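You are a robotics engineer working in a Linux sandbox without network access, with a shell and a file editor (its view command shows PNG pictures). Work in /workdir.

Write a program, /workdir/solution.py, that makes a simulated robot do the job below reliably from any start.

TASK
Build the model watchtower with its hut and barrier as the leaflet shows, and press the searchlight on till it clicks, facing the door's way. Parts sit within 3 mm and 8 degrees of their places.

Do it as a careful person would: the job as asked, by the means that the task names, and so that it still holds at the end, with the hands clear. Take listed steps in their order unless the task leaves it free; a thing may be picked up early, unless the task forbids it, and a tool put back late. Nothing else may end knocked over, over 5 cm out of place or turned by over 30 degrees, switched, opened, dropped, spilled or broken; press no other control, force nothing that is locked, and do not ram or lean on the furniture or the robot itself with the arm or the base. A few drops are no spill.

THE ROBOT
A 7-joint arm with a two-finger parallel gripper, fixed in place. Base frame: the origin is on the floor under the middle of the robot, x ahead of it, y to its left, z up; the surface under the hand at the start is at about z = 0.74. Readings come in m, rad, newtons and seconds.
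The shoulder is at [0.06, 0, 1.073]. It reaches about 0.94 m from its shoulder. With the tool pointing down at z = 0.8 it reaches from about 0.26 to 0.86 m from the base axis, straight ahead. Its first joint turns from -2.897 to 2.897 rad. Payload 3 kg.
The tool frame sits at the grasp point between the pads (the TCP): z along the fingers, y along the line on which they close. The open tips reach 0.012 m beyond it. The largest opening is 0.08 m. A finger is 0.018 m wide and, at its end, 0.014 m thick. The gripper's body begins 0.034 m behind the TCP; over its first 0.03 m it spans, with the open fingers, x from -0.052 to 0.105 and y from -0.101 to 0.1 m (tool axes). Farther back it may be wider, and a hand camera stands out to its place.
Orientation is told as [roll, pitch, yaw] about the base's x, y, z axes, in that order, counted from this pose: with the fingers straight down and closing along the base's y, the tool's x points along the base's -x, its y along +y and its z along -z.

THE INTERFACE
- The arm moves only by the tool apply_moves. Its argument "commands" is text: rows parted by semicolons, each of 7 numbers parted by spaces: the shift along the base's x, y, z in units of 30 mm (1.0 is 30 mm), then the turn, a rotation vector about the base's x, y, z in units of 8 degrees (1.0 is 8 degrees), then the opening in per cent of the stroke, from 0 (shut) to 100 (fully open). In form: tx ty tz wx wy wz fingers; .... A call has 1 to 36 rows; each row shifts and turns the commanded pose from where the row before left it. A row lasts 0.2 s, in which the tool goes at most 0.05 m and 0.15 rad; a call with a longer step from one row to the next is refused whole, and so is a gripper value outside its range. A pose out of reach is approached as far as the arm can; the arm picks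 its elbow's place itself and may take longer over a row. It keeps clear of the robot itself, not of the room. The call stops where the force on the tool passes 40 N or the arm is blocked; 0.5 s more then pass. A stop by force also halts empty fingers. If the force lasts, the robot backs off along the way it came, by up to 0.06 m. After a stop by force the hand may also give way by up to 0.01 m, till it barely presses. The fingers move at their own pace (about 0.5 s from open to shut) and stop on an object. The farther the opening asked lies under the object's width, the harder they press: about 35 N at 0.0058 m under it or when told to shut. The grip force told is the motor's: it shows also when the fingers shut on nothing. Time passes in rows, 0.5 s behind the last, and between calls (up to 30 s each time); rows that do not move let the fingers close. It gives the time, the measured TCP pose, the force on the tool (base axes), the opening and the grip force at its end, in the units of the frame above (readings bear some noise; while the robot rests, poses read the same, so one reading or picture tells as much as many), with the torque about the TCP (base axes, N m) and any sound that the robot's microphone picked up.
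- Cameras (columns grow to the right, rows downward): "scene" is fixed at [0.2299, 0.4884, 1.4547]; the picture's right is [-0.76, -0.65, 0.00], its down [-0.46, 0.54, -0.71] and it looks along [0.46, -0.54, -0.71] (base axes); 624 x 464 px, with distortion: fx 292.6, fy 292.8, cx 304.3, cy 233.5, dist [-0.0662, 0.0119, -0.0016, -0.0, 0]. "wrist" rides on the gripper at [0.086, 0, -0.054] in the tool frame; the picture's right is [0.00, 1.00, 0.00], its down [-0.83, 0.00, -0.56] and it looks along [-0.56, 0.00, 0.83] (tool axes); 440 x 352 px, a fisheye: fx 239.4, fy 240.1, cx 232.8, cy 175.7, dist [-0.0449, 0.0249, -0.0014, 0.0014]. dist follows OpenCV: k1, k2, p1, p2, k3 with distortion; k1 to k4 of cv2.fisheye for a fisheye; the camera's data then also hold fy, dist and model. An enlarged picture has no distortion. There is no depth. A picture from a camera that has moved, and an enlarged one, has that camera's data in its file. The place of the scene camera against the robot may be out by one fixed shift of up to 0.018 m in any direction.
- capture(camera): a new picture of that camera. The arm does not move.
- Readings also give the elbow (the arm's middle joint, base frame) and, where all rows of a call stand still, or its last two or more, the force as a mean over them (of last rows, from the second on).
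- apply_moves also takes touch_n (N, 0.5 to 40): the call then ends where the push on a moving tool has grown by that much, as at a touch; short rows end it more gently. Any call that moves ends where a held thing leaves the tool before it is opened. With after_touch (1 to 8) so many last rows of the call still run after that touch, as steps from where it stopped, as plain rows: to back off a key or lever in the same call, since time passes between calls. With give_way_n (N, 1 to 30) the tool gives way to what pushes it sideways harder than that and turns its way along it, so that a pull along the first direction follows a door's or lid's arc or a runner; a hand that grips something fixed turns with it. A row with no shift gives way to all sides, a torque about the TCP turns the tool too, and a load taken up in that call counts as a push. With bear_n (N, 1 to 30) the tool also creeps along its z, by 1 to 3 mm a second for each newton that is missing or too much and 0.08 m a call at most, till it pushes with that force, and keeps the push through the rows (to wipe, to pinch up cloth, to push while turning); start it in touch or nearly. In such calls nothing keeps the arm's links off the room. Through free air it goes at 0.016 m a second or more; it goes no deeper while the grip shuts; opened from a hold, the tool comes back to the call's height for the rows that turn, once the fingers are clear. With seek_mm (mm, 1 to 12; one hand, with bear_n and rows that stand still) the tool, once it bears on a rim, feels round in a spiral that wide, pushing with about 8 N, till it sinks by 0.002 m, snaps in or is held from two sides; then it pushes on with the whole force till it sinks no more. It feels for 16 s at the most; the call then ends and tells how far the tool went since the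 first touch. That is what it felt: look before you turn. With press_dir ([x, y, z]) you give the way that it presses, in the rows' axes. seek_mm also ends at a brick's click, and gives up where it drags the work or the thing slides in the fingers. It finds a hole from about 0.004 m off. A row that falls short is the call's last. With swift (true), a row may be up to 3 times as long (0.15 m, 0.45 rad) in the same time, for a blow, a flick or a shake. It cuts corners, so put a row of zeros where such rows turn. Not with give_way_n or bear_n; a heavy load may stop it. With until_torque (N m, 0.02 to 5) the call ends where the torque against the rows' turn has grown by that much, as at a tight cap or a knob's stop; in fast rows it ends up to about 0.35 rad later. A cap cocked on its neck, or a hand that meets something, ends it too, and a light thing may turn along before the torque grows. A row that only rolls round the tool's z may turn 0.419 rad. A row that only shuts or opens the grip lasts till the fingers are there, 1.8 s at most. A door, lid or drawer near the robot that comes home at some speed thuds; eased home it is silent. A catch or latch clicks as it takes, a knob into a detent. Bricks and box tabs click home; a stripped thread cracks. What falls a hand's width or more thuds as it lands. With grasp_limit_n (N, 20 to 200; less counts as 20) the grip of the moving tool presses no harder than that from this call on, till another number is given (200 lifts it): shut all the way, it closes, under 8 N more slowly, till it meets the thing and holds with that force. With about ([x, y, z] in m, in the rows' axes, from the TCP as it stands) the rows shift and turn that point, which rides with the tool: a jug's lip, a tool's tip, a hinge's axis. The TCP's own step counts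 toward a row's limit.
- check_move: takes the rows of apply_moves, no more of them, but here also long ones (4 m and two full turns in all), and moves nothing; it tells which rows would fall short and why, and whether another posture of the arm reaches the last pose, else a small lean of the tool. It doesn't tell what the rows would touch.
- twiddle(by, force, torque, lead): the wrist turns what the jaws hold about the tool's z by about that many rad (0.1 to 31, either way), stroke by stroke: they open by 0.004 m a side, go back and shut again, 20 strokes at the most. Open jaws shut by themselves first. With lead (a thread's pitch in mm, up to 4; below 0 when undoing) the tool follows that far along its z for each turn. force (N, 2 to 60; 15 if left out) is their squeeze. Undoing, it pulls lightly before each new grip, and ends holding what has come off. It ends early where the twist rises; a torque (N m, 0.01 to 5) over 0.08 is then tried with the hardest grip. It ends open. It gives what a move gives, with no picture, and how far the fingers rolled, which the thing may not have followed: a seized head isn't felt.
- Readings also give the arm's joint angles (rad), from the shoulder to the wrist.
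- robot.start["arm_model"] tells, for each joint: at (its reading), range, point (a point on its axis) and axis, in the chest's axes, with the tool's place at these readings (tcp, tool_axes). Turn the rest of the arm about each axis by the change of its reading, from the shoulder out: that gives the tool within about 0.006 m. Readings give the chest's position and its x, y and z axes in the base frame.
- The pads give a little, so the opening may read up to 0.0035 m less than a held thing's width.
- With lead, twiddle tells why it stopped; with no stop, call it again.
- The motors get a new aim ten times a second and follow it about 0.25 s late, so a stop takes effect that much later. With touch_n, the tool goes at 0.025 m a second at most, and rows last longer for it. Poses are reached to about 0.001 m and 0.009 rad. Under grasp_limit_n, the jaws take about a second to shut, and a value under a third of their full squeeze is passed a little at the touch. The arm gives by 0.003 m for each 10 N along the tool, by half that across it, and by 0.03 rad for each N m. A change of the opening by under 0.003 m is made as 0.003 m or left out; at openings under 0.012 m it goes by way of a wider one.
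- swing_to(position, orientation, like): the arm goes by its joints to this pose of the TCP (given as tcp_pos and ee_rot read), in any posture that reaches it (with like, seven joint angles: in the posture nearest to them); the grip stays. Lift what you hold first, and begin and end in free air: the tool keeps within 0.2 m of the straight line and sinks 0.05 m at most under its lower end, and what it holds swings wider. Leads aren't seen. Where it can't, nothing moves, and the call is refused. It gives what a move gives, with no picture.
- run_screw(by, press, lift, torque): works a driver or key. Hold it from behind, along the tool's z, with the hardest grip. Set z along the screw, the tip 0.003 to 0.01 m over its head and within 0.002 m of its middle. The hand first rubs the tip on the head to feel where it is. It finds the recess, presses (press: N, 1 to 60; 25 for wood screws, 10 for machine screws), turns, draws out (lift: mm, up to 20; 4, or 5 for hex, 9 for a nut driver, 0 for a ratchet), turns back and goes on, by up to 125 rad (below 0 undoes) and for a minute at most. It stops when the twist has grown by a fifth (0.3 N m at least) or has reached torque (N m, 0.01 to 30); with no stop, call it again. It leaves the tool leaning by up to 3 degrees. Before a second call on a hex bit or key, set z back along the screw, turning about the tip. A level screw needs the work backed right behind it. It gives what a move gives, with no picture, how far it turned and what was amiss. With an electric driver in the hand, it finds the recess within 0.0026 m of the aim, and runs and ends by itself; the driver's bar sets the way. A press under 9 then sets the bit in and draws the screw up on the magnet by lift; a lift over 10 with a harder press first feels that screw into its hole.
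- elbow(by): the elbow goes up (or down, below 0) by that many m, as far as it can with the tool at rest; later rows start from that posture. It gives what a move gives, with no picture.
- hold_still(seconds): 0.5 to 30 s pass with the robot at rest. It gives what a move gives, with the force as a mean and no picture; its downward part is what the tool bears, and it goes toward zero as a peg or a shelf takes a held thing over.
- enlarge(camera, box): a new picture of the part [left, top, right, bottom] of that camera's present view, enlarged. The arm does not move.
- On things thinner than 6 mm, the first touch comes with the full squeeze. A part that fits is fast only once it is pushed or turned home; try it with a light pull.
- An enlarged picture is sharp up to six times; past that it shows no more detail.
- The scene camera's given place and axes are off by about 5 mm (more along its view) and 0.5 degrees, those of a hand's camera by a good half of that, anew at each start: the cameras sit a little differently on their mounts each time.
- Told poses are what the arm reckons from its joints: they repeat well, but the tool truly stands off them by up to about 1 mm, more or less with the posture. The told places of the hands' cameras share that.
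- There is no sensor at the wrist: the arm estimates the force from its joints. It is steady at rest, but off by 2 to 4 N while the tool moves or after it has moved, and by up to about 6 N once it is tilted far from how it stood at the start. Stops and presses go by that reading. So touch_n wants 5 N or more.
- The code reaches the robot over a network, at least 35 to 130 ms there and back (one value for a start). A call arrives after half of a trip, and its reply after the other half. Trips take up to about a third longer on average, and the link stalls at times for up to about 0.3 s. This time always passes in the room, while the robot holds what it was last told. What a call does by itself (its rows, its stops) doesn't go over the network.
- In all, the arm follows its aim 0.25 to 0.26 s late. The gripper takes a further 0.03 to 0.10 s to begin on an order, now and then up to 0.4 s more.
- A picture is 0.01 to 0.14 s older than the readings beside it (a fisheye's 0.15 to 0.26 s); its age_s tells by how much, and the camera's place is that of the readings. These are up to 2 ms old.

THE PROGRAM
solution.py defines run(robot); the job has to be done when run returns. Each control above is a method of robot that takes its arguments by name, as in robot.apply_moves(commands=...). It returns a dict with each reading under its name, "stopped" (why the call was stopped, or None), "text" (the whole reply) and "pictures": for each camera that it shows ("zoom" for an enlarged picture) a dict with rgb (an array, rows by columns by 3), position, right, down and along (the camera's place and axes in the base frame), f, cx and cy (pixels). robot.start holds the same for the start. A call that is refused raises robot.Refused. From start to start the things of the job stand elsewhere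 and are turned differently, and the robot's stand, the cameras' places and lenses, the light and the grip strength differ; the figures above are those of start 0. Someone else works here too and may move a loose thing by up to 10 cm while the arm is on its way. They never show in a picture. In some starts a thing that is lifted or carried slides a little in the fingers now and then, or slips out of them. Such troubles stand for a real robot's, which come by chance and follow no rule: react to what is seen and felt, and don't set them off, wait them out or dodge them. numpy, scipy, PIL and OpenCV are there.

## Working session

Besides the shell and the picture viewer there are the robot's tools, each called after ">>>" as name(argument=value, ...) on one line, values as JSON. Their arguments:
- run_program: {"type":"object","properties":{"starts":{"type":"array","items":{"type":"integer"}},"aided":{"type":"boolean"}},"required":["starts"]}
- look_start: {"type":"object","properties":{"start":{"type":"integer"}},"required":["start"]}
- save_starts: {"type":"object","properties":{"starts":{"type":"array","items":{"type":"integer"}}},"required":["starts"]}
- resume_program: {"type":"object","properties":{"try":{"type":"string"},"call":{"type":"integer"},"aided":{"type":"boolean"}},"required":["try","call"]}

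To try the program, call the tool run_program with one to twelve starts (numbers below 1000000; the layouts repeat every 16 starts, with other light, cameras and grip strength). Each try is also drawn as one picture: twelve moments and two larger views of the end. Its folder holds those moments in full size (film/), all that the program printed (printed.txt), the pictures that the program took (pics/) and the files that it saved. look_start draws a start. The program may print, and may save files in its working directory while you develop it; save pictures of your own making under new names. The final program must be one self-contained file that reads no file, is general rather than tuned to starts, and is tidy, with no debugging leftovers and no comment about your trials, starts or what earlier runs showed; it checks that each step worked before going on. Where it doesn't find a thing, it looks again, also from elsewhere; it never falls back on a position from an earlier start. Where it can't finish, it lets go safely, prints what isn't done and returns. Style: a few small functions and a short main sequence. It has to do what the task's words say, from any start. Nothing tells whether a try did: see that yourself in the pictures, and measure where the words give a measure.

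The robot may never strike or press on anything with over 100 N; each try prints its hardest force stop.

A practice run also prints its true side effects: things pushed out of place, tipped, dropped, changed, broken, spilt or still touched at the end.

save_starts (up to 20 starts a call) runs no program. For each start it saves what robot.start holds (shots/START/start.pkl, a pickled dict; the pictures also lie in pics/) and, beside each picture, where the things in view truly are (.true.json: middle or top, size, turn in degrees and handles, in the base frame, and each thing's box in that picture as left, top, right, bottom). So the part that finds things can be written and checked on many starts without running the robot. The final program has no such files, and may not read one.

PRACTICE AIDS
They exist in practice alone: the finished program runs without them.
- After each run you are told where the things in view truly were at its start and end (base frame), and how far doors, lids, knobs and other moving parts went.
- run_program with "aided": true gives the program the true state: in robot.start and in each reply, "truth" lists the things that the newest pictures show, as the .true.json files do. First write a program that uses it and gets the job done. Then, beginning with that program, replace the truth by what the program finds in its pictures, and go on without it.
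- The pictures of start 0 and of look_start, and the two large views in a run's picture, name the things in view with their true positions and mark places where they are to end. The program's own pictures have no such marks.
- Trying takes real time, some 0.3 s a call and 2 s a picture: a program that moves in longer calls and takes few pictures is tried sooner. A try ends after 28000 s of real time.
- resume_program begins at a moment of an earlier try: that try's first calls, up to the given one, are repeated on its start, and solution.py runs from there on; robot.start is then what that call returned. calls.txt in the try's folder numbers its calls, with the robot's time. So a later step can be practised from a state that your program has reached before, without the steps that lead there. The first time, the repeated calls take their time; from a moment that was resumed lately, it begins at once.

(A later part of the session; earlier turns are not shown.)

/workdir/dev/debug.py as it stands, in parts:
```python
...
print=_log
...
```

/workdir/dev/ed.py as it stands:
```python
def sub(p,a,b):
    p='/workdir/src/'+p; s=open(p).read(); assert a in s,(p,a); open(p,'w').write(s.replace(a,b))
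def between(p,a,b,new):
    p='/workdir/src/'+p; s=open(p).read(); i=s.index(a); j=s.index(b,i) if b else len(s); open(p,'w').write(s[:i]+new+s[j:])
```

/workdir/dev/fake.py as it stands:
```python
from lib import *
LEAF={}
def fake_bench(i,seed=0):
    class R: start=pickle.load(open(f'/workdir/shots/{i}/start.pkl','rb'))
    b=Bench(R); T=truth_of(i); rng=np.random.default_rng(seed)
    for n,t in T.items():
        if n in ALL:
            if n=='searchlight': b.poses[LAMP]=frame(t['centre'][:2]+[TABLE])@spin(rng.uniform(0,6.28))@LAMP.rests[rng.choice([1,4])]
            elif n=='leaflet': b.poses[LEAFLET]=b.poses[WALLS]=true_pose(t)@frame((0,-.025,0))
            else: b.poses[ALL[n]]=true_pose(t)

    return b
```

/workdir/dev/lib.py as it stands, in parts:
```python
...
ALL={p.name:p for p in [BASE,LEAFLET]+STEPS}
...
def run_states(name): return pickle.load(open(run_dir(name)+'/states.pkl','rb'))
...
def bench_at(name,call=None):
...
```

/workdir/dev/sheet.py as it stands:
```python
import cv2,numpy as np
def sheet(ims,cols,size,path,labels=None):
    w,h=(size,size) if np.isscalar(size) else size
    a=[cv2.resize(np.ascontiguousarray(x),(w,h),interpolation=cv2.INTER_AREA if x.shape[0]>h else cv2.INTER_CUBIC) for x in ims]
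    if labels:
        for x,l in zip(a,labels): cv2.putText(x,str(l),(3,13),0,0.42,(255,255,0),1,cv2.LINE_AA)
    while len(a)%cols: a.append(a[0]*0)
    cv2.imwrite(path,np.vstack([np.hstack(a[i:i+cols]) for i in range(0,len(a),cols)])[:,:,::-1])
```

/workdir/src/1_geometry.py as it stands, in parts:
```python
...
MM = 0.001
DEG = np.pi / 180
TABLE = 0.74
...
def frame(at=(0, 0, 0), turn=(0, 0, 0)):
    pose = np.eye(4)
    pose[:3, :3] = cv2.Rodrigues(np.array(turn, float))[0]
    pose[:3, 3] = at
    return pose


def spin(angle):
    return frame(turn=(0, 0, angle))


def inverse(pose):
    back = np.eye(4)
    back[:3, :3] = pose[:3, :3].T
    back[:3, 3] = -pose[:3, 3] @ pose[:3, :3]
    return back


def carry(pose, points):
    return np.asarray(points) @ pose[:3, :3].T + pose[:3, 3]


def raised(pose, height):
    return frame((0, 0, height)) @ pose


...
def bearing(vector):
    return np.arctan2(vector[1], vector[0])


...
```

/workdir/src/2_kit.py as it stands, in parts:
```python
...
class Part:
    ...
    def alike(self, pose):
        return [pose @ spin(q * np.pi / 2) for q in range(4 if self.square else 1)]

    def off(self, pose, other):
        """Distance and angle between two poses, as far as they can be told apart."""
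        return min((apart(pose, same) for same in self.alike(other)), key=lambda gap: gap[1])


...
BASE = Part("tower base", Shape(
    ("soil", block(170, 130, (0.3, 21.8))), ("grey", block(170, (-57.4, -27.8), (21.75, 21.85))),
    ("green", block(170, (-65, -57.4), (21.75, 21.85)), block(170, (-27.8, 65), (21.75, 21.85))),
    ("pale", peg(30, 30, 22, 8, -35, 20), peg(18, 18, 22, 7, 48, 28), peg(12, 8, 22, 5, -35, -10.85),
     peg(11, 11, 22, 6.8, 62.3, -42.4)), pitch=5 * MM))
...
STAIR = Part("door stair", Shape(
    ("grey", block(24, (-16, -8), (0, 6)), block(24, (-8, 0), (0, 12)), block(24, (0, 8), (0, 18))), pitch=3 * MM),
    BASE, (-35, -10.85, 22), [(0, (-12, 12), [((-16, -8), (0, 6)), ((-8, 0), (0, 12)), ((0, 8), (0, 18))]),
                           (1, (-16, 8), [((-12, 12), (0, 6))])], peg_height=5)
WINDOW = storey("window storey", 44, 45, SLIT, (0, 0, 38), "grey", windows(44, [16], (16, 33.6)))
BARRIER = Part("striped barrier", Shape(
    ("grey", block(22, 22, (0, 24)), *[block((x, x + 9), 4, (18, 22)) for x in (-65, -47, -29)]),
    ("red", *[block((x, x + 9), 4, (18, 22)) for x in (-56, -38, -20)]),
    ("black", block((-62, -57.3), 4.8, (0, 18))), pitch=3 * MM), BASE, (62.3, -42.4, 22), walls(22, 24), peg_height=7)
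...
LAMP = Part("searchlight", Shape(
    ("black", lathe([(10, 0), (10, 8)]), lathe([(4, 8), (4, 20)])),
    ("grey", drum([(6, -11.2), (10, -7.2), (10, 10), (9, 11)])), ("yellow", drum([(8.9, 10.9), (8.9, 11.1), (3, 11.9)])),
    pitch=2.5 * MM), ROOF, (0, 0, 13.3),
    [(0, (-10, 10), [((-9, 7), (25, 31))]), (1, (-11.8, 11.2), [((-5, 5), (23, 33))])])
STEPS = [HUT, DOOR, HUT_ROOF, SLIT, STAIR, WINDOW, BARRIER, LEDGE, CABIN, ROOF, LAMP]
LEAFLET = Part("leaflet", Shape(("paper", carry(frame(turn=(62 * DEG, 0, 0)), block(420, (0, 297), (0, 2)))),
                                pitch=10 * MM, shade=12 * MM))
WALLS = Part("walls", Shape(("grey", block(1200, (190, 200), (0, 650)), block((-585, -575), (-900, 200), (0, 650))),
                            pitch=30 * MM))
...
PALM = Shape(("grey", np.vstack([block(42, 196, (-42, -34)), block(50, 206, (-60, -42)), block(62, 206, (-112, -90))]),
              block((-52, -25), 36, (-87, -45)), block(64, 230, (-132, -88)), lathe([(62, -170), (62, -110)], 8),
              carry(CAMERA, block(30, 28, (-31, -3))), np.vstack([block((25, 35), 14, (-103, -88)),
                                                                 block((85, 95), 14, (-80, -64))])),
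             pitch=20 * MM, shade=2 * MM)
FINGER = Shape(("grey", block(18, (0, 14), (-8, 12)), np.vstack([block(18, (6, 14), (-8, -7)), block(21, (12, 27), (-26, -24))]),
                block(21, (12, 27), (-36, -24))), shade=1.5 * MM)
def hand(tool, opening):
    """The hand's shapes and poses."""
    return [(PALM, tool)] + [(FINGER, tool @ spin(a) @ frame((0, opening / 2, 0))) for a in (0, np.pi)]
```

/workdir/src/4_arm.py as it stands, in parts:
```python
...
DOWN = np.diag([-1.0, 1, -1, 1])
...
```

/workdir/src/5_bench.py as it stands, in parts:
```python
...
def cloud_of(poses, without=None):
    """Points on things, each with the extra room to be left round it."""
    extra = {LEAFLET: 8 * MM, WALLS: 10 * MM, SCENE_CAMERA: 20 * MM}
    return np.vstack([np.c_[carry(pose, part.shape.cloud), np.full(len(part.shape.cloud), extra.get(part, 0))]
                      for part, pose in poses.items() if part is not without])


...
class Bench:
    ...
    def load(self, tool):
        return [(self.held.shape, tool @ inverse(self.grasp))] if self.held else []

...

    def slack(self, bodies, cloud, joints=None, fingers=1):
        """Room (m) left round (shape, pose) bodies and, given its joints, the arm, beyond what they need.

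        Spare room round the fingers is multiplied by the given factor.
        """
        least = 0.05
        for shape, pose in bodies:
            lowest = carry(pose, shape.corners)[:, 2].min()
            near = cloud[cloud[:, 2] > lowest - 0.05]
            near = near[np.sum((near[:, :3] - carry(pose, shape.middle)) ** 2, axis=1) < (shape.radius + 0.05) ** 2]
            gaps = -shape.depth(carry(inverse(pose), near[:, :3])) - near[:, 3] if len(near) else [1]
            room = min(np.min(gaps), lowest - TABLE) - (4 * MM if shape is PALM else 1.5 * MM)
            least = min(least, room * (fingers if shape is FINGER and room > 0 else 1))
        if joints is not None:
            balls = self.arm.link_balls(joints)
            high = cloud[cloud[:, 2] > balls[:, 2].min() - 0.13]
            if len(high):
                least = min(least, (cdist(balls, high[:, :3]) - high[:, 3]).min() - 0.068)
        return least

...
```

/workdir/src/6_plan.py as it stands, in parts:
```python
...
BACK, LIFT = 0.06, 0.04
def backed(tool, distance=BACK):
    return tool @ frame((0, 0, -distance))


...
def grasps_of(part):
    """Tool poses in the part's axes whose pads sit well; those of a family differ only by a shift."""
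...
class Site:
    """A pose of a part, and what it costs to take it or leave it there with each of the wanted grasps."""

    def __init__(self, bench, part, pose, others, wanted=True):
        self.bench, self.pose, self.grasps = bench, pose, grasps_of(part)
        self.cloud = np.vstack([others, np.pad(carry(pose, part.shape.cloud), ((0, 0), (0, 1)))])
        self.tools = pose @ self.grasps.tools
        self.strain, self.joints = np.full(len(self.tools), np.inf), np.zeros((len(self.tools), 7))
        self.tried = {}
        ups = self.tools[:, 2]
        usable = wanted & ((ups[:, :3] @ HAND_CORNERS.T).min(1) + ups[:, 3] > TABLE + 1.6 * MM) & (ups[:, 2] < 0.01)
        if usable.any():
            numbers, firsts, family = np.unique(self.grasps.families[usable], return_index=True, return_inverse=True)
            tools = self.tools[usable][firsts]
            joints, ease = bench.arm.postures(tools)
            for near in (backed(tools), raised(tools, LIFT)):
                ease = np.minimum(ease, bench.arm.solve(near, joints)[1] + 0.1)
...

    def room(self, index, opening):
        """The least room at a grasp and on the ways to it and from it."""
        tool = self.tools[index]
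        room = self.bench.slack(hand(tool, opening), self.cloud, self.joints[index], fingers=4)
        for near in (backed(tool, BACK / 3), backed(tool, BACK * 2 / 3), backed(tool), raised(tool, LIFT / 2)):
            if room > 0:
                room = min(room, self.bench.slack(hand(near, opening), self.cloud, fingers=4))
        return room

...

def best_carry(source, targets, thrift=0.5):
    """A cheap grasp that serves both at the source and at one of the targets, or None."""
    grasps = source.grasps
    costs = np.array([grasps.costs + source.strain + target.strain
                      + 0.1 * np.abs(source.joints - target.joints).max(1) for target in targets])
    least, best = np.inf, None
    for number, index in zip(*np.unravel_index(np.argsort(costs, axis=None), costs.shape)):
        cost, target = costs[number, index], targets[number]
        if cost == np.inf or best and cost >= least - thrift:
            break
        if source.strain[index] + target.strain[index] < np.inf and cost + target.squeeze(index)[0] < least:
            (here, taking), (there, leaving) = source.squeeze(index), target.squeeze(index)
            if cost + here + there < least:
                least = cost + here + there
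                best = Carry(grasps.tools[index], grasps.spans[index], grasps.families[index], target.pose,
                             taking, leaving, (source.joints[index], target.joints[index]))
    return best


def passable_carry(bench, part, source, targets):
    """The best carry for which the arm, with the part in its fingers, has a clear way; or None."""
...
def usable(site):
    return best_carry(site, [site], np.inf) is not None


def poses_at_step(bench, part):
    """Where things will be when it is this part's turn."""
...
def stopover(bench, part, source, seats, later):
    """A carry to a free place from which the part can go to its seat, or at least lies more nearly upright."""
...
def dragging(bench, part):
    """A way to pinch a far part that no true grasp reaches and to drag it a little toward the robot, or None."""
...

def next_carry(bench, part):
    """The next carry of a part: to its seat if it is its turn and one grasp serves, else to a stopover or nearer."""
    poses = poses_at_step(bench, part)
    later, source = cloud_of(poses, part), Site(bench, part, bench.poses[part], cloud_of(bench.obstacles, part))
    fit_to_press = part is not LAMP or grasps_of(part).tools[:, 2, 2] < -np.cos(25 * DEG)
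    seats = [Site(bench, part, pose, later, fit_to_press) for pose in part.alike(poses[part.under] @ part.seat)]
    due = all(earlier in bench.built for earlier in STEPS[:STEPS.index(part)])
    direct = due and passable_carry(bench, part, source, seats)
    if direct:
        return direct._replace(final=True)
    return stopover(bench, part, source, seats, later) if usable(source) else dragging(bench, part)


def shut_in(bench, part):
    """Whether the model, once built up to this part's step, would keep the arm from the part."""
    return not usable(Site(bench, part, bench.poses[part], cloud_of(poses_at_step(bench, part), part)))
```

```bash
cd /workdir; cat > tmp/a1.py <<'E'
import sys; sys.path.insert(0,'/workdir/dev')
from lib import *
b=bench_at('024_start110',295); b.surveys=1
print([p.name for p in b.built])
for part,fams in ((STAIR,(20,21,22,23,24,49,50,51,52)),(BARRIER,None)):
  poses=poses_at_step(b,part)
  if part is STAIR: poses={p:q for p,q in poses.items() if p is not WINDOW}
  later=cloud_of(poses,part)
  seat=Site(b,part,poses[part.under]@part.seat,later); G=seat.grasps
  for f in fams or np.unique(G.families):
    out=[]
    idx=np.flatnonzero(G.families==f)
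    if G.tools[idx[0]][2,2]>0.01: continue
    for i in idx:
        H=hand(seat.tools[i],G.spans[i]+.010)
        p=b.slack(H[:1],seat.cloud)*1000
        if p<-15: break
        out.append((p,b.slack(H[1:],seat.cloud)*1000,G.costs[i],i))
    out=np.array(out)
    if not len(out): continue
    ok=out[(out[:,1]>0.0)&(out[:,0]>0)]
    if len(ok):
        for o in (ok[ok[:,2].argmin()],ok[np.minimum(ok[:,1]*4,ok[:,0]).argmax()]):
            t=G.tools[int(o[3])]; print(part.name,f,t[:3,2],t[:3,0],t[:3,3]*1000,'palm %.1f finger %.1f cost %.1f'%tuple(o[:3]),len(ok),'strain %.1f'%seat.strain[int(o[3])])
E
time OMP_NUM_THREADS=1 python tmp/a1.py
```

```text
['tower base', 'sentry hut', 'door storey', 'pointed roof', 'slit storey', 'door stair', 'window storey']
door stair 20 [-0.    0.34 -0.94] [-0.    0.94  0.34] [ 0.  -5.5 18. ] palm 1.2 finger 0.1 cost 1.5 6 strain 0.2
door stair 20 [-0.    0.34 -0.94] [-0.    0.94  0.34] [ 0. -7. 18.] palm 1.8 finger 1.2 cost 1.9 6 strain 0.2
door stair 21 [-0.    0.5  -0.87] [-0.    0.87  0.5 ] [ 0.  -7.  16.5] palm 7.0 finger 0.1 cost 1.5 4 strain 0.4
door stair 21 [-0.    0.5  -0.87] [-0.    0.87  0.5 ] [ 0.  -8.5 18. ] palm 8.4 finger 1.0 cost 2.2 4 strain 0.4
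door stair 22 [-0.    0.64 -0.77] [-0.    0.77  0.64] [ 0.  -8.5 18. ] palm 15.0 finger 0.7 cost 2.1 2 strain 0.7
door stair 22 [-0.    0.64 -0.77] [-0.    0.77  0.64] [ 0.  -8.5 18. ] palm 15.0 finger 0.7 cost 2.1 2 strain 0.7
door stair 23 [-0.    0.77 -0.64] [-0.    0.64  0.77] [ 0.  -8.5 16.5] palm 15.3 finger 0.1 cost 1.9 3 strain 1.1
door stair 23 [-0.    0.77 -0.64] [-0.    0.64  0.77] [ 0.  -8.5 18. ] palm 16.3 finger 0.7 cost 2.3 3 strain 1.1
door stair 24 [-0.    0.87 -0.5 ] [-0.    0.5   0.87] [ 0.  -8.5 16.5] palm 9.8 finger 0.3 cost 2.0 3 strain 1.6
door stair 24 [-0.    0.87 -0.5 ] [-0.    0.5   0.87] [  0.  -10.   16.5] palm 9.1 finger 1.0 cost 2.4 3 strain 1.6
striped barrier 93 [-0.5   0.   -0.87] [-0.87  0.    0.5 ] [ 1.83  0.   21.5 ] palm 1.0 finger 3.5 cost 0.4 10 strain inf
striped barrier 93 [-0.5   0.   -0.87] [-0.87  0.    0.5 ] [ 0.    0.   25.17] palm 3.0 finger 3.5 cost 0.8 10 strain inf
real	0m18.278s
user	0m18.053s
sys	0m0.125s
```

```bash
cd /workdir; cat > tmp/a1.py <<'E'
import sys; sys.path.insert(0,'/workdir/dev')
from lib import *
b=bench_at('024_start110',295); b.surveys=1
part=BARRIER
poses=poses_at_step(b,part)
later=cloud_of(poses,part)
seat=Site(b,part,poses[part.under]@part.seat,later); G=seat.grasps
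print(BARRIER.shape.middle, [ (n,len(np.flatnonzero(G.families==n))) for n in range(14,26)])
for f in list(range(12,26))+list(range(48,60)):
    out=[]
    idx=np.flatnonzero((G.families==f)&(np.abs(G.tools[:,1,3])>.008))
    for i in idx:
        H=hand(seat.tools[i],G.spans[i]+.010)
        out.append((b.slack(H[:1],seat.cloud)*1000,b.slack(H[1:],seat.cloud)*1000,G.costs[i],i))
    out=np.array(out)
    if len(out):
        o=out[np.minimum(out[:,1]*4,out[:,0]).argmax()]
        t=G.tools[int(o[3])]; print(f,t[:3,2],t[:3,0],t[:3,3]*1000,'palm %.1f finger %.1f cost %.1f'%tuple(o[:3]),'strain %.1f'%seat.strain[int(o[3])])
E
time OMP_NUM_THREADS=1 python tmp/a1.py; for r in runs/0{19,20,21,24}*; do echo $(basename $r) $(grep "plan striped barrier FINAL" $r/log.txt | head -1| cut -d' ' -f7-22); done
```

```text
[-0.03  0.    0.01] [(14, 212), (15, 212), (16, 210), (17, 209), (18, 215), (19, 209), (20, 210), (21, 212), (22, 212), (23, 204), (24, 203), (25, 205)]
12 [ 0.   -0.87 -0.5 ] [-0.    0.5  -0.87] [ 0.   -9.17 21.5 ] palm -31.7 finger -4.4 cost 2.3 strain inf
13 [ 0.   -0.77 -0.64] [-0.    0.64 -0.77] [ 0.   -9.17 12.33] palm -31.7 finger -6.2 cost 1.6 strain inf
14 [ 0.   -0.64 -0.77] [-0.    0.77 -0.64] [ 0.   -9.17 14.17] palm -31.7 finger -6.2 cost 1.5 strain 1.1
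15 [ 0.   -0.5  -0.87] [-0.    0.87 -0.5 ] [  0.   -12.83  17.83] palm -25.7 finger -3.4 cost 2.7 strain 0.8
16 [ 0.   -0.34 -0.94] [-0.    0.94 -0.34] [  0.   -12.83  16.  ] palm -20.8 finger -2.6 cost 2.5 strain 0.2
17 [ 0.   -0.17 -0.98] [-0.    0.98 -0.17] [  0.   -12.83  19.67] palm -3.6 finger -0.2 cost 2.7 strain 0.0
18 [ 0.  0. -1.] [-0.  1.  0.] [  0.   -12.83  21.5 ] palm -0.9 finger 0.3 cost 2.8 strain 0.0
19 [-0.    0.17 -0.98] [-0.    0.98  0.17] [ 0.   12.83 19.67] palm 1.9 finger -0.2 cost 2.7 strain 0.0
20 [-0.    0.34 -0.94] [-0.    0.94  0.34] [ 0.   12.83 19.67] palm -3.6 finger -1.1 cost 2.7 strain 0.2
21 [-0.    0.5  -0.87] [-0.    0.87  0.5 ] [ 0.  11.  21.5] palm -7.7 finger -3.0 cost 2.5 strain 0.4
22 [-0.    0.64 -0.77] [-0.    0.77  0.64] [ 0.  11.  21.5] palm -14.5 finger -3.6 cost 2.6 strain 0.7
23 [-0.    0.77 -0.64] [-0.    0.64  0.77] [ 0.    9.17 23.33] palm -21.6 finger -4.9 cost 2.3 strain inf
24 [-0.    0.87 -0.5 ] [-0.    0.5   0.87] [ 0.    9.17 16.  ] palm -27.5 finger -5.7 cost 1.8 strain inf
25 [-0.    0.94 -0.34] [-0.    0.34  0.94] [ 0.   12.83 12.33] palm -32.0 finger -6.6 cost 2.8 strain inf
48 [ 0.    0.87 -0.5 ] [-0.   -0.5  -0.87] [ 0.    9.17 19.67] palm -27.5 finger -5.3 cost 2.0 strain inf
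49 [ 0.    0.77 -0.64] [-0.   -0.64 -0.77] [ 0.    9.17 23.33] palm -21.6 finger -4.9 cost 2.3 strain inf
50 [ 0.    0.64 -0.77] [-0.   -0.77 -0.64] [ 0.  11.  21.5] palm -14.5 finger -3.6 cost 2.6 strain 0.7
51 [ 0.    0.5  -0.87] [-0.   -0.87 -0.5 ] [ 0.  11.  21.5] palm -7.7 finger -3.0 cost 2.5 strain 0.4
52 [ 0.    0.34 -0.94] [-0.   -0.94 -0.34] [ 0.   12.83 19.67] palm -3.6 finger -1.1 cost 2.7 strain 0.2
53 [ 0.    0.17 -0.98] [-0.   -0.98 -0.17] [ 0.   12.83 19.67] palm 1.9 finger -0.2 cost 2.7 strain 0.0
54 [ 0.  0. -1.] [-0. -1.  0.] [  0.   -12.83  21.5 ] palm -0.9 finger 0.3 cost 2.8 strain 0.0
55 [-0.   -0.17 -0.98] [-0.   -0.98  0.17] [  0.   -12.83  19.67] palm -3.6 finger -0.2 cost 2.7 strain 0.0
56 [-0.   -0.34 -0.94] [-0.   -0.94  0.34] [  0.   -12.83  16.  ] palm -20.8 finger -2.6 cost 2.5 strain 0.2
57 [-0.   -0.5  -0.87] [-0.   -0.87  0.5 ] [  0.   -12.83  17.83] palm -25.7 finger -3.4 cost 2.7 strain 0.4
58 [-0.   -0.64 -0.77] [-0.   -0.77  0.64] [ 0.    9.17 10.5 ] palm -31.7 finger -4.1 cost 1.3 strain 0.7
59 [-0.   -0.77 -0.64] [-0.   -0.64  0.77] [ 0.   -9.17 12.33] palm -31.7 finger -6.2 cost 1.6 strain 1.1
019_start54 grasp [ 3.7 0. 28.8] z[-0.3 0. -0.9] x[-0.9 0.
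019_start64 grasp [ 3.7 0. 25.2] z[-0.6 0. -0.8] x[-0.8 0.
019_start66 grasp [ 5.5 0. 28.8] z[-0.5 0. -0.9] x[-0.9 0.
019_start68
020_start56 grasp [ 3.7 0. 27. ] z[-0.5 0. -0.9] x[-0.9 0.
020_start57 grasp [ 3.7 0. 25.2] z[-0.6 0. -0.8] x[-0.8 0.
020_start82 grasp [ 5.5 0. 28.8] z[-0.5 0. -0.9] x[-0.9 0.
020_start84 grasp [ 0. -12.8 16. ] z[ 0. 0. -1.] x[-0. -1.
021_start101 grasp [ 0. -12.8 16. ] z[ 0. 0. -1.] x[-0. -1.
021_start103 grasp [ 3.7 0. 25.2] z[-0.6 0. -0.8] x[-0.8 0.
021_start106
021_start97 grasp [ 3.7 0. 25.2] z[-0.6 0. -0.8] x[-0.8 0.
021_start98 grasp [ 0. 0. 28.8] z[-0.5 0. -0.9] x[-0.9 0.
021_start99 grasp [ 3.7 0. 25.2] z[-0.6 0. -0.8] x[-0.8 0.
024_start107
024_start108 grasp [ 0. -12.8 16. ] z[ 0. 0. -1.] x[-0. -1.
024_start109 grasp [ 3.7 0. 25.2] z[-0.6 0. -0.8] x[-0.8 0.
024_start110
024_start111
024_start122 grasp [ 5.5 0. 28.8] z[-0.5 0. -0.9] x[-0.9 0.
real	0m10.803s
user	0m10.577s
sys	0m0.111s
```

```bash
cd /workdir; cat > tmp/a1.py <<'E'
import sys; sys.path.insert(0,'/workdir/dev')
from lib import *
b=bench_at('024_start110',295); b.surveys=1
part=BARRIER
poses=poses_at_step(b,part)
seat=poses[BASE]@BARRIER.seat
print({p.name:((inverse(seat)@q)[:3,3]*1000).round() for p,q in poses.items()})
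print('leaflet true',run_states('024_start110')['truth'].get('leaflet'), b.poses[LEAFLET][:3,3], bearing(b.poses[LEAFLET][:,0])/DEG)
for sign in (0,np.pi):
 for tilt in (-20,-10,0,10,20):
  for z in (16,22,26):
    tool=seat@frame((0,-.0128,z*MM))@frame(turn=(tilt*DEG,0,0))@spin(-np.pi/2+sign)@DOWN
    print(round(sign),tilt,z,{p.name:round(b.slack(hand(tool,.032)[:1],cloud_of({p:q}))*1000,1) for p,q in poses.items() if p is not BARRIER and b.slack(hand(tool,.032)[:1],cloud_of({p:q}))<.015})
E
time OMP_NUM_THREADS=1 python tmp/a1.py
```

```text
{'scene camera': array([-442.,  746.,  693.]), 'tower base': array([-62.,  42., -22.]), 'leaflet': array([106.,  42., -21.]), 'walls': array([106.,  42., -21.]), 'searchlight': array([-293.,  182.,  -12.]), 'lookout cabin': array([-206.,  193.,  -22.]), 'railed roof': array([-267., -144.,  -22.]), 'striped barrier': array([ -83., -111.,  -22.]), 'tower ledge': array([-11., 399., -22.]), 'sentry hut': array([-14.,  70.,   0.]), 'door storey': array([-97.,  62.,   0.]), 'pointed roof': array([-14.,  70.,  42.]), 'slit storey': array([-97.,  62.,  52.]), 'door stair': array([-97.,  32.,   0.]), 'window storey': array([-97.,  62.,  90.])}
leaflet true {'name': 'leaflet', 'centre': [0.934, 0.225, 0.873], 'size': [0.42, 0.193, 0.265], 'yaw': -90.0, 'tilt': 0, 'foot_top_z': [0.74, 1.005]} [0.85 0.22 0.74] -88.94279661686959
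0 -20 16 {'leaflet': np.float64(5.0), 'sentry hut': np.float64(-4.5), 'door storey': np.float64(7.3), 'pointed roof': np.float64(-11.6), 'slit storey': np.float64(-10.0), 'window storey': np.float64(-20.9)}
0 -20 22 {'leaflet': np.float64(6.6), 'sentry hut': np.float64(-1.0), 'door storey': np.float64(10.1), 'pointed roof': np.float64(-9.9), 'slit storey': np.float64(-7.3), 'window storey': np.float64(-21.2)}
0 -20 26 {'leaflet': np.float64(8.2), 'sentry hut': np.float64(1.4), 'door storey': np.float64(11.9), 'pointed roof': np.float64(-7.6), 'slit storey': np.float64(-5.4), 'window storey': np.float64(-21.1)}
0 -10 16 {'leaflet': np.float64(0.5), 'sentry hut': np.float64(3.5), 'pointed roof': np.float64(-6.1), 'slit storey': np.float64(3.5), 'window storey': np.float64(-4.3)}
0 -10 22 {'leaflet': np.float64(3.7), 'sentry hut': np.float64(7.8), 'pointed roof': np.float64(-1.8), 'slit storey': np.float64(7.2), 'window storey': np.float64(-3.2)}
0 -10 26 {'leaflet': np.float64(5.7), 'sentry hut': np.float64(10.7), 'pointed roof': np.float64(1.0), 'slit storey': np.float64(8.4), 'window storey': np.float64(-2.5)}
0 0 16 {'leaflet': np.float64(-3.8), 'sentry hut': np.float64(13.8), 'pointed roof': np.float64(4.2)}
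0 0 22 {'leaflet': np.float64(-0.7), 'pointed roof': np.float64(9.2)}
0 0 26 {'leaflet': np.float64(0.8), 'pointed roof': np.float64(12.4)}
0 10 16 {'leaflet': np.float64(-6.3), 'pointed roof': np.float64(13.1)}
0 10 22 {'leaflet': np.float64(-4.4)}
0 10 26 {'leaflet': np.float64(-3.0)}
0 20 16 {'leaflet': np.float64(-10.9)}
0 20 22 {'leaflet': np.float64(-9.2)}
0 20 26 {'leaflet': np.float64(-7.2)}
3 -20 16 {'leaflet': np.float64(5.0), 'sentry hut': np.float64(-2.7), 'door storey': np.float64(7.3), 'pointed roof': np.float64(-9.9), 'slit storey': np.float64(-10.0), 'window storey': np.float64(-20.9)}
3 -20 22 {'leaflet': np.float64(6.6), 'sentry hut': np.float64(-0.4), 'door storey': np.float64(10.1), 'pointed roof': np.float64(-7.7), 'slit storey': np.float64(-7.3), 'window storey': np.float64(-21.2)}
3 -20 26 {'leaflet': np.float64(8.2), 'sentry hut': np.float64(2.7), 'door storey': np.float64(11.9), 'pointed roof': np.float64(-5.4), 'slit storey': np.float64(-5.4), 'window storey': np.float64(-21.1)}
3 -10 16 {'leaflet': np.float64(0.5), 'sentry hut': np.float64(4.7), 'pointed roof': np.float64(-1.2), 'slit storey': np.float64(3.5), 'window storey': np.float64(-4.3)}
3 -10 22 {'leaflet': np.float64(3.7), 'sentry hut': np.float64(9.2), 'pointed roof': np.float64(1.0), 'slit storey': np.float64(7.2), 'window storey': np.float64(-3.2)}
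3 -10 26 {'leaflet': np.float64(5.7), 'sentry hut': np.float64(12.7), 'pointed roof': np.float64(3.2), 'slit storey': np.float64(8.4), 'window storey': np.float64(-2.5)}
3 0 16 {'leaflet': np.float64(-3.8), 'sentry hut': np.float64(15.0), 'pointed roof': np.float64(5.9)}
3 0 22 {'leaflet': np.float64(-0.7), 'pointed roof': np.float64(9.5)}
3 0 26 {'leaflet': np.float64(0.8), 'pointed roof': np.float64(11.9)}
3 10 16 {'leaflet': np.float64(-6.3)}
3 10 22 {'leaflet': np.float64(-4.4)}
3 10 26 {'leaflet': np.float64(-3.0)}
3 20 16 {'leaflet': np.float64(-10.9)}
3 20 22 {'leaflet': np.float64(-9.2)}
3 20 26 {'leaflet': np.float64(-7.2)}
real	0m0.693s
user	0m0.660s
sys	0m0.032s
```

View /workdir/runs/024_start110/film/11_1713s.png

```text
The path /workdir/runs/024_start110/film/11_1713s.png does not exist. Please provide a valid path.
```

```bash
cd /workdir; grep -h -A1 " aim " runs/024_start110/log.txt runs/021_start99/log.txt runs/024_start109/log.txt runs/020_start84/log.txt | grep -v "^--" | awk '{ $2=""; print }' | paste - - | sed 's/\[ */[/g; s/  */ /g' | cut -c1-130 | awk 'NR<=100' | grep -v "\] *[0-9]* down T \[[-0-9. ]* -\?0\.[0-9]*\]" | head -50
```

```text
128 aim [-0.1 0.8 0.1] [-0.3 0.4 0.3]	129 down T [0.4 -0.1 0.7] [-0.3 0.1 0.1] [-0.5, -1.7, 1.1]
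149 aim [0.5 -0.5 1.4] [0.1 -0.1 0. ]	150 down T [0.2 -0.5 6.1] [-0.1 0.1 -0. ] [0.8, 0.0, -0.1]
152 aim [0.4 -0.9 -0.6] [-0. -0. -0.]	153 down T [-0.1 0.6 7. ] [0. 0. 0.] [1.1, 0.3, 1.4]
155 aim [-1.5 3.1 0.2] [-0. -0.1 -0. ]	156 down T [0.3 0.8 8.3] [0. 0.1 0. ] [1.1, 0.5, 0.7]
158 aim [2.3 -1.4 -0. ] [-0.1 -0.1 -0. ]	159 down T [-1. -0.6 6.6] [-0.1 0. 0.1] [0.3, -0.2, 0.2]
161 aim [-2.5 -1. -0.6] [-0. 0.5 -0.1]	162 down T [0.9 0. 0.2] [-0.2 0. 0.1] [0.6, -1.3, 0.8]
183 aim [-0.5 0.8 0.2] [-0.3 0. -0.2]	184 down T [-0.2 1. -0.1] [-0.1 0.2 -0.2] [1.8, 0.1, 0.2]
202 aim [-0.8 0.2 0.2] [-0.1 0.3 -0.1]	203 down None [0.6 0.5 -0.3] [0.1 -0.1 0.1] [-1.1, 0.1, 9.4]
225 aim [0.2 -1. -0.5] [0.3 0.3 -0.3]	226 down T [0.3 0.8 0.5] [0. -0.2 -0.4] [0.5, 0.2, 3.0]
247 aim [-0.4 1. -0.3] [-0.2 0.2 0.2]	248 down T [0.3 -0.2 4.6] [-0. 0.3 -0.1] [-0.4, -0.3, 1.1]
250 aim [0.5 -1. 0.3] [0. -0.3 0.1]	251 down T [-0. 0.2 4.3] [-0. 0.3 0.3] [0.0, 1.2, 0.6]
253 aim [-1.4 2.7 0.3] [0. -0.3 -0.3]	254 down T [0.6 -0.7 4.9] [-0.4 -0.4 -0.2] [1.1, -2.1, 0.3]
256 aim [2. 0. 0.1] [0.4 0.4 0.3]	257 down T [-0. 0.4 5.7] [0.2 0.2 0.1] [0.3, 0.1, 1.0]
259 aim [-2.9 -1.7 0.6] [-0.2 -0.2 -0.1]	260 down T [0.7 0.3 0.9] [-0.2 -0.1 0.1] [0.1, 0.1, 0.0]
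282 aim [-0.8 -0.1 -0. ] [-0.2 0. 0.3]	283 down T [0.3 -0.4 0.2] [0.2 -0. 0.2] [0.2, -0.6, 1.0]
311 aim [0.6 -0.5 -0.2] [-0.5 0.3 -0.5]	312 down T [-0.4 -0.1 -0.6] [-0.2 -0. -0.1] [0.6, -1.8, 1.6]
341 aim [-0. -0.4 -0. ] [-0.1 0.2 -0.1]	342 down T [0.5 0.9 -0.6] [-0.1 0.3 0. ] [1.5, -0.4, -0.2]
369 aim [0.1 0.3 -0.1] [-0.5 0.2 -0.2]	370 down T [0.3 -0.5 -0.6] [-0.4 -0. 0.1] [0.7, -1.2, 2.4]
399 aim [0.2 2.2 0.4] [0.5 0.1 -0.3]	400 down T [-0.1 0. -0.7] [-0.1 0.2 -0.3] [1.3, -2.4, 1.3]
430 aim [-0.8 0.4 0.1] [-0.5 0.3 0.2]	431 down T [0.1 -0. -0.9] [0.2 0.3 -0.3] [0.4, -1.3, 0.2]
459 aim [0.2 0.3 0.4] [-0.1 -0.1 -0.2]	460 down T [0.2 0.1 0.3] [-0.3 -0.1 0.1] [0.7, 0.7, 0.3]
489 aim [-0.3 0.3 -0.2] [-0.2 0.3 0.2]	490 down T [0.4 -0.4 -0.6] [-0. 0.2 -0.3] [0.4, 0.4, 2.3]
519 aim [-0.1 -0.1 -0.6] [-0. -0. 0.3]	520 down T [0.2 0.1 -0. ] [0. 0. 0.3] [0.0, -1.2, 0.9]
547 aim [-0.4 0.5 0.1] [0.1 0.2 0.1]	548 down T [-0.1 0.5 0.5] [-0.3 0.2 -0.1] [2.3, -1.7, 2.0]
577 aim [-0.2 -0.1 0.1] [-0.1 0.2 -0.2]	578 down T [0. 0.4 -0.5] [0.1 -0.2 -0.3] [0.8, -0.6, 0.6]
125 aim [0.2 -0.3 0.3] [-0.1 0.2 -0.2]	126 down T [0.5 0.4 0.9] [-0.1 -0.1 -0.1] [0.2, 1.0, 0.5]
144 aim [-1. -0.2 -0.2] [0. 0.3 0.4]	145 down T [-0.3 -0. 0.6] [0.1 0.2 0.2] [-0.4, 0.6, 1.7]
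163 aim [0.7 -1.2 -0.5] [0.2 -0. 0.1]	164 down T [0.2 0.4 0.6] [0.1 0.2 0. ] [-0.5, 0.4, -0.2]
181 aim [-0.3 -0. 0.2] [-0.3 0.1 0. ]	182 down T [0.3 -0.4 0.2] [-0.1 0.3 -0.1] [0.0, 0.6, 0.7]
206 aim [1.1 0.9 0.6] [-0.5 0.3 0.1]	207 down T [0.1 0.1 -1.1] [-0.2 0.1 0.4] [-0.7, -1.3, 0.3]
232 aim [0.2 0.2 -0.3] [0.1 0.1 0.3]	233 down T [0.4 0.6 1.9] [0.2 0. 0.2] [1.8, 0.2, 0.7]
258 aim [0.1 -0.8 -0.3] [-0.3 -0.1 -0.4]	259 down None [0.4 0.2 0.2] [0.1 -0.1 -0.1] [0.2, 0.9, 8.1]
281 aim [0.6 -0.2 -0. ] [0.2 -0.1 0. ]	282 down T [-0.4 -0.5 8.4] [0.2 -0.2 0.1] [-0.8, 2.6, -1.2]
284 aim [-0.2 -1.7 -0.2] [-0.2 0.1 -0.1]	285 down T [-0. -0. 8.5] [-0.1 0.2 -0. ] [0.3, 1.5, -1.2]
287 aim [0.3 2.4 0.4] [0.2 -0.2 -0. ]	288 down T [-0.2 0. 8. ] [0.2 -0.1 -0. ] [0.2, 2.0, -0.5]
290 aim [1.6 -1.5 0.1] [-0.2 0.1 -0.1]	291 down T [-0.1 -0.1 8. ] [0.2 -0.1 0.1] [-0.5, 2.0, 0.0]
293 aim [-3. -0. -0.] [-0.7 0.1 0. ]	294 down T [0.6 0.1 8. ] [-0.4 0.2 -0.1] [1.7, 1.9, -0.8]
296 aim [0.8 -3. -0. ] [0.7 -0.2 -0.1]	297 down T [0.2 -0.2 7.6] [-0.2 -0.1 0.1] [-0.6, 1.4, 0.0]
299 aim [0.2 5.8 0.3] [-0. 0.1 -0.1]	300 down T [-0.7 1.1 0.6] [0. -0.2 -0. ] [0.8, 3.2, 1.1]
318 aim [0.5 -0.3 -1. ] [-0. 0.1 -0.1]	319 down T [0.2 -0.5 0.6] [0. -0.1 0.1] [-1.1, -0.1, 1.4]
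337 aim [0.7 0.6 0.4] [-0. -0.2 0.2]	338 down T [1. 0.4 0.3] [0. 0.2 -0.2] [-1.4, 1.1, 0.2]
356 aim [0.5 -1.8 0.4] [0.1 -0.1 -0. ]	357 down T [1. -0.7 6. ] [0.3 -0.3 0.1] [-1.2, 1.2, -1.5]
359 aim [-0.3 1.9 0. ] [-0.3 0.2 -0.4]	360 down None [0. 0.1 -1.3] [-0.2 0.1 -0.1] [-0.9, -1.2, 7.2]
385 aim [-0. -0.3 -0.1] [-0.3 -0.6 0.1]	386 down T [-0.1 0.3 -0.5] [-0.1 0.4 -0.1] [-2.2, 2.5, -0.8]
404 aim [-0. 0.4 -0.1] [0.3 -0.1 0.2]	405 down T [0. -0.7 8.8] [0. -0.5 -0.2] [-0.9, 1.3, 1.9]
407 aim [-0.3 1.4 1.2] [0.3 0.2 0.4]	408 down T [0.2 0. 8.6] [-0.1 -0. 0. ] [-1.0, -0.3, 0.3]
410 aim [-0.2 -2.3 0.6] [-0.4 -0. 0. ]	411 down T [0.1 -0.6 4.5] [0. -0.4 -0. ] [-1.6, 1.0, 2.9]
133 aim [0.2 -0.3 -0.5] [-0.1 -0.1 0. ]	134 down None [0.8 0.2 -3.3] [0. -0.3 -0. ] [-0.1, 0.0, 5.7]
155 aim [0.5 0.5 0.9] [0.1 0.1 0.2]	156 down T [-0.3 0.6 0.6] [-0.1 -0.1 0.1] [-0.5, 0.4, 1.3]
175 aim [-1.5 0.4 0.1] [0.1 -0.2 -0. ]	176 down T [-0.1 0.4 0.8] [-0.1 -0.1 -0. ] [0.0, 0.6, 2.4]
```

```bash
cd /workdir; cat > tmp/e.py <<'E'
import sys; sys.path.insert(0,'/workdir/dev')
from ed import *
sub('5_bench','extra = {LEAFLET: 8 * MM,','extra = {LEAFLET: 5 * MM,')
between('5_bench','    def slack(self','        least = 0.05','''    def slack(self, bodies, cloud, joints=None):
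        """Room (m) left round (shape, pose) bodies and, given its joints, the arm, beyond what they need."""
''')
sub('5_bench','''            room = min(np.min(gaps), lowest - TABLE) - (4 * MM if shape is PALM else 1.5 * MM)
            least = min(least, room * (fingers if shape is FINGER and room > 0 else 1))
''','''            least = min(least, min(np.min(gaps), lowest - TABLE) - (4 * MM if shape is PALM else 1.5 * MM))
''')
sub('6_plan','''    """A pose of a part, and what it costs to take it or leave it there with each of the wanted grasps."""

    def __init__(self, bench, part, pose, others, wanted=True):
        self.bench, self.pose, self.grasps = bench, pose, grasps_of(part)
''','''    """A pose of a part, and what it costs to take it or leave it there with each of the wanted grasps.

    The palm and the arm are to have the spare room on top of their usual one.
    """

    def __init__(self, bench, part, pose, others, wanted=True, spare=0):
        self.bench, self.pose, self.grasps, self.spare = bench, pose, grasps_of(part), spare
''')
between('6_plan','    def room(self, index','def best_carry','''    def room(self, index, shapes, opening=0):
        """The least room round the palm and arm, or round the fingers, at a grasp and on the ways to it and from it."""
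        tool, room = self.tools[index], np.inf
        for near in (tool, backed(tool, BACK / 3), backed(tool, BACK * 2 / 3), backed(tool), raised(tool, LIFT / 2)):
            bodies = [body for body in hand(near, opening) if body[0] is shapes]
            joints = self.joints[index] if shapes is PALM and near is tool else None
            room = min(room, self.bench.slack(bodies, self.cloud, joints) - (self.spare if shapes is PALM else 0))
            if room <= 0:
                break
        return room

    def squeeze(self, index):
        """The cost of cramped room at a grasp, and the opening to use. Near grasps that must fail too are struck off."""
        if index not in self.tried:
            best = np.inf, 0
            room = palm = self.room(index, PALM)
            for more, cost in ((6 * MM, 2), (10 * MM, 0.5), (16 * MM, 0)):
                opening = self.grasps.spans[index] + more
                room = self.room(index, FINGER, opening) if room > 0 else room
                if room > 0:
                    best = min(best, (cost + 3 * max(0, 1 - palm / (10 * MM)) + 3 * max(0, 1 - room / (2.5 * MM)), opening))
            if best[0] == np.inf:
                near = np.linalg.norm(self.tools[:, :3, 3] - self.tools[index, :3, 3], axis=1) <= -room
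                self.strain[near & (self.grasps.families == self.grasps.families[index])] = np.inf
            self.tried[index] = best
        return self.tried[index]


''')
between('6_plan','def next_carry','def shut_in','''def seats_of(bench, part, poses):
    """The part's seat, turned in all ways that serve, with as much spare room for the hand as is to be had."""
    fit_to_press = part is not LAMP or grasps_of(part).tools[:, 2, 2] < -np.cos(25 * DEG)
    for spare in np.array([3, 1.5, 0, -1.5, -3]) * MM:
        seats = [Site(bench, part, pose, cloud_of(poses, part), fit_to_press, spare)
                 for pose in part.alike(poses[part.under] @ part.seat)]
        if any(map(usable, seats)):
            break
    return seats


def next_carry(bench, part):
    """The next carry of a part: to its seat if it is its turn and one grasp serves, else to a stopover or nearer."""
    poses = poses_at_step(bench, part)
    source, seats = Site(bench, part, bench.poses[part], cloud_of(bench.obstacles, part)), seats_of(bench, part, poses)
    due = all(earlier in bench.built for earlier in STEPS[:STEPS.index(part)])
    direct = due and passable_carry(bench, part, source, seats)
    if direct:
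        return direct._replace(final=True)
    return stopover(bench, part, source, seats, cloud_of(poses, part)) if usable(source) else dragging(bench, part)


''')
E
python tmp/e.py; cat dev/ed.py; sed -i 's/shapes/shape/g' src/6_plan.py; grep -n "shape" src/6_plan.py | head -20; cat > tmp/a1.py <<'E'
import sys; sys.path.insert(0,'/workdir/dev')
from fake import *
for i in range(16):
    b=fake_bench(i); b.surveys=0
    B=b.poses[BASE]; L=b.poses[LEAFLET]
    line='%d base %s yaw %d inleaf %s '%(i,(B[:2,3]*1000).round(),bearing(B[:,0])/DEG,(carry(inverse(L),B[:3,3])[:2]*1000).round())
    for part in (STAIR,BARRIER):
        t=time.time()
        seats=seats_of(b,part,poses_at_step(b,part)); c=best_carry(seats[0],seats)
        line+='| spare %.1f %s %s %.0fs'%(seats[0].spare*1000,c and c.family,c and (c.grasp[:3,3]*1000).round(),time.time()-t)
    print(line,flush=True)
E
time OMP_NUM_THREADS=1 python tmp/a1.py
```

```text
def sub(p,a,b):
    p='/workdir/src/'+p; s=open(p).read(); assert a in s,(p,a); open(p,'w').write(s.replace(a,b))
def between(p,a,b,new):
    p='/workdir/src/'+p; s=open(p).read(); i=s.index(a); j=s.index(b,i) if b else len(s); open(p,'w').write(s[:i]+new+s[j:])
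8:HAND_CORNERS = np.vstack([carry(pose, shape.corners) for shape, pose in hand(np.eye(4), 0.05)])
44:        self.cloud = np.vstack([others, np.pad(carry(pose, part.shape.cloud), ((0, 0), (0, 1)))])
91:    for number, index in zip(*np.unravel_index(np.argsort(costs, axis=None), costs.shape)):
175:    points, normals = carry(pose, part.shape.spots), part.shape.normals @ pose[:3, :3].T
176:    middle, found = carry(pose, part.shape.middle), []
203:            moved = [hand(shift @ tool, opening) + [(part.shape, raised(shift @ pose, 4 * MM))] for shift in shifts]Traceback (most recent call last):
  File "/workdir/tmp/e.py", line 3, in <module>
    sub('5_bench','extra = {LEAFLET: 8 * MM,','extra = {LEAFLET: 5 * MM,')
    ~~~^^^^^^^^^^^^^^^^^^^^^^^^^^^^^^^^^^^^^^^^^^^^^^^^^^^^^^^^^^^^^^^^^^^
  File "/workdir/dev/ed.py", line 2, in sub
    p='/workdir/src/'+p; s=open(p).read(); assert a in s,(p,a); open(p,'w').write(s.replace(a,b))
                           ~~~~^^^
FileNotFoundError: [Errno 2] No such file or directory: '/workdir/src/5_bench'
Traceback (most recent call last):
  File "/workdir/tmp/a1.py", line 5, in <module>
    B=b.poses[BASE]; L=b.poses[LEAFLET]
                       ~~~~~~~^^^^^^^^^
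KeyError: <lib.Part object at 0x7fba63eca5f0>

real	0m0.570s
user	0m0.517s
sys	0m0.044s
```

```bash
cd /workdir; sed -i "s#p='/workdir/src/'+p;#p='/workdir/src/'+p.removesuffix('.py')+'.py';#" dev/ed.py; python tmp/e.py; sed -i 's/shapes/shape/g' src/6_plan.py; cat >> dev/fake.py <<'E'
_fb=fake_bench
def fake_bench(i,seed=0):
    b=_fb(i,seed)
    for r in sorted(glob.glob('/workdir/runs/0*')):
        if int(r.split('start')[1])%16==i and os.path.exists(r+'/states.pkl'):
            S=pickle.load(open(r+'/states.pkl','rb'))['states']; s=S[min(S)]
            if len(s['built'])==1 and 'leaflet' in s['poses']:
                for n,p in s['poses'].items():
                    if n in ALL and ALL[n] not in b.poses: b.poses[ALL[n]]=p
                b.poses[WALLS]=b.poses[LEAFLET]
    return b
E
time OMP_NUM_THREADS=1 python tmp/a1.py
```

```text
0 base [659. 323.] yaw -87 inleaf [ -27. -178.] | spare 3.0 22 [ 0. -8. 18.] 3s| spare 3.0 95 [ 7.  0. 23.] 12s
1 base [ 600. -221.] yaw 97 inleaf [ -23. -259.] | spare 3.0 22 [ 0. -8. 18.] 1s| spare 3.0 95 [ 7.  0. 23.] 9s
2 base [476. 517.] yaw -50 inleaf [  33. -191.] | spare 3.0 22 [ 0. -8. 18.] 2s| spare 3.0 95 [ 7.  0. 23.] 11s
3 base [652. 120.] yaw -92 inleaf [  30. -186.] | spare 3.0 22 [ 0. -8. 18.] 2s| spare 3.0 94 [ 9.  0. 27.] 8s
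4 base [308. 567.] yaw -44 inleaf [  59. -259.] | spare 3.0 21 [ 0. -8. 18.] 1s| spare 3.0 95 [ 7.  0. 23.] 11s
5 base [598. 182.] yaw -24 inleaf [ -59. -233.] | spare 3.0 22 [ 0. -8. 18.] 2s| spare 3.0 95 [ 7.  0. 23.] 12s
6 base [532. 447.] yaw 105 inleaf [ -98. -311.] | spare 3.0 21 [ 0. -8. 18.] 1s| spare 3.0 93 [ 9.  0. 27.] 4s
7 base [516.  29.] yaw -43 inleaf [ 136. -315.] | spare 3.0 22 [ 0. -8. 18.] 2s| spare 3.0 95 [ 7.  0. 23.] 11s
8 base [624. 146.] yaw -4 inleaf [  30. -207.] | spare 3.0 22 [ 0. -8. 18.] 2s| spare 3.0 93 [ 9.  0. 27.] 6s
9 base [495. 209.] yaw -165 inleaf [ -11. -335.] | spare 3.0 22 [ 0. -8. 18.] 2s| spare 3.0 122 [ 9.  0. 27.] 10s
10 base [594. 236.] yaw -1 inleaf [  26. -249.] | spare 3.0 22 [ 0. -8. 18.] 2s| spare 3.0 123 [ 9.  0. 27.] 6s
11 base [729. 183.] yaw -90 inleaf [ -20. -106.] | spare 3.0 22 [ 0. -8. 18.] 2s| spare 3.0 94 [ 9.  0. 27.] 8s
12 base [522. 255.] yaw -64 inleaf [-100. -311.] | spare 3.0 22 [ 0. -8. 18.] 1s| spare 3.0 95 [ 7.  0. 23.] 10s
13 base [397. 583.] yaw -50 inleaf [  21. -193.] | spare 3.0 22 [ 0. -8. 18.] 2s| spare 3.0 95 [ 7.  0. 23.] 11s
14 base [693. 151.] yaw 25 inleaf [  67. -155.] | spare 3.0 22 [ 0. -8. 18.] 2s| spare 1.5 18 [  0. -13.  22.] 2s
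15 base [707. 252.] yaw -103 inleaf [  68. -132.] | spare 3.0 22 [ 0. -8. 18.] 2s| spare 3.0 95 [ 7.  0. 23.] 11s
real	2m54.471s
user	2m54.217s
sys	0m0.160s
```

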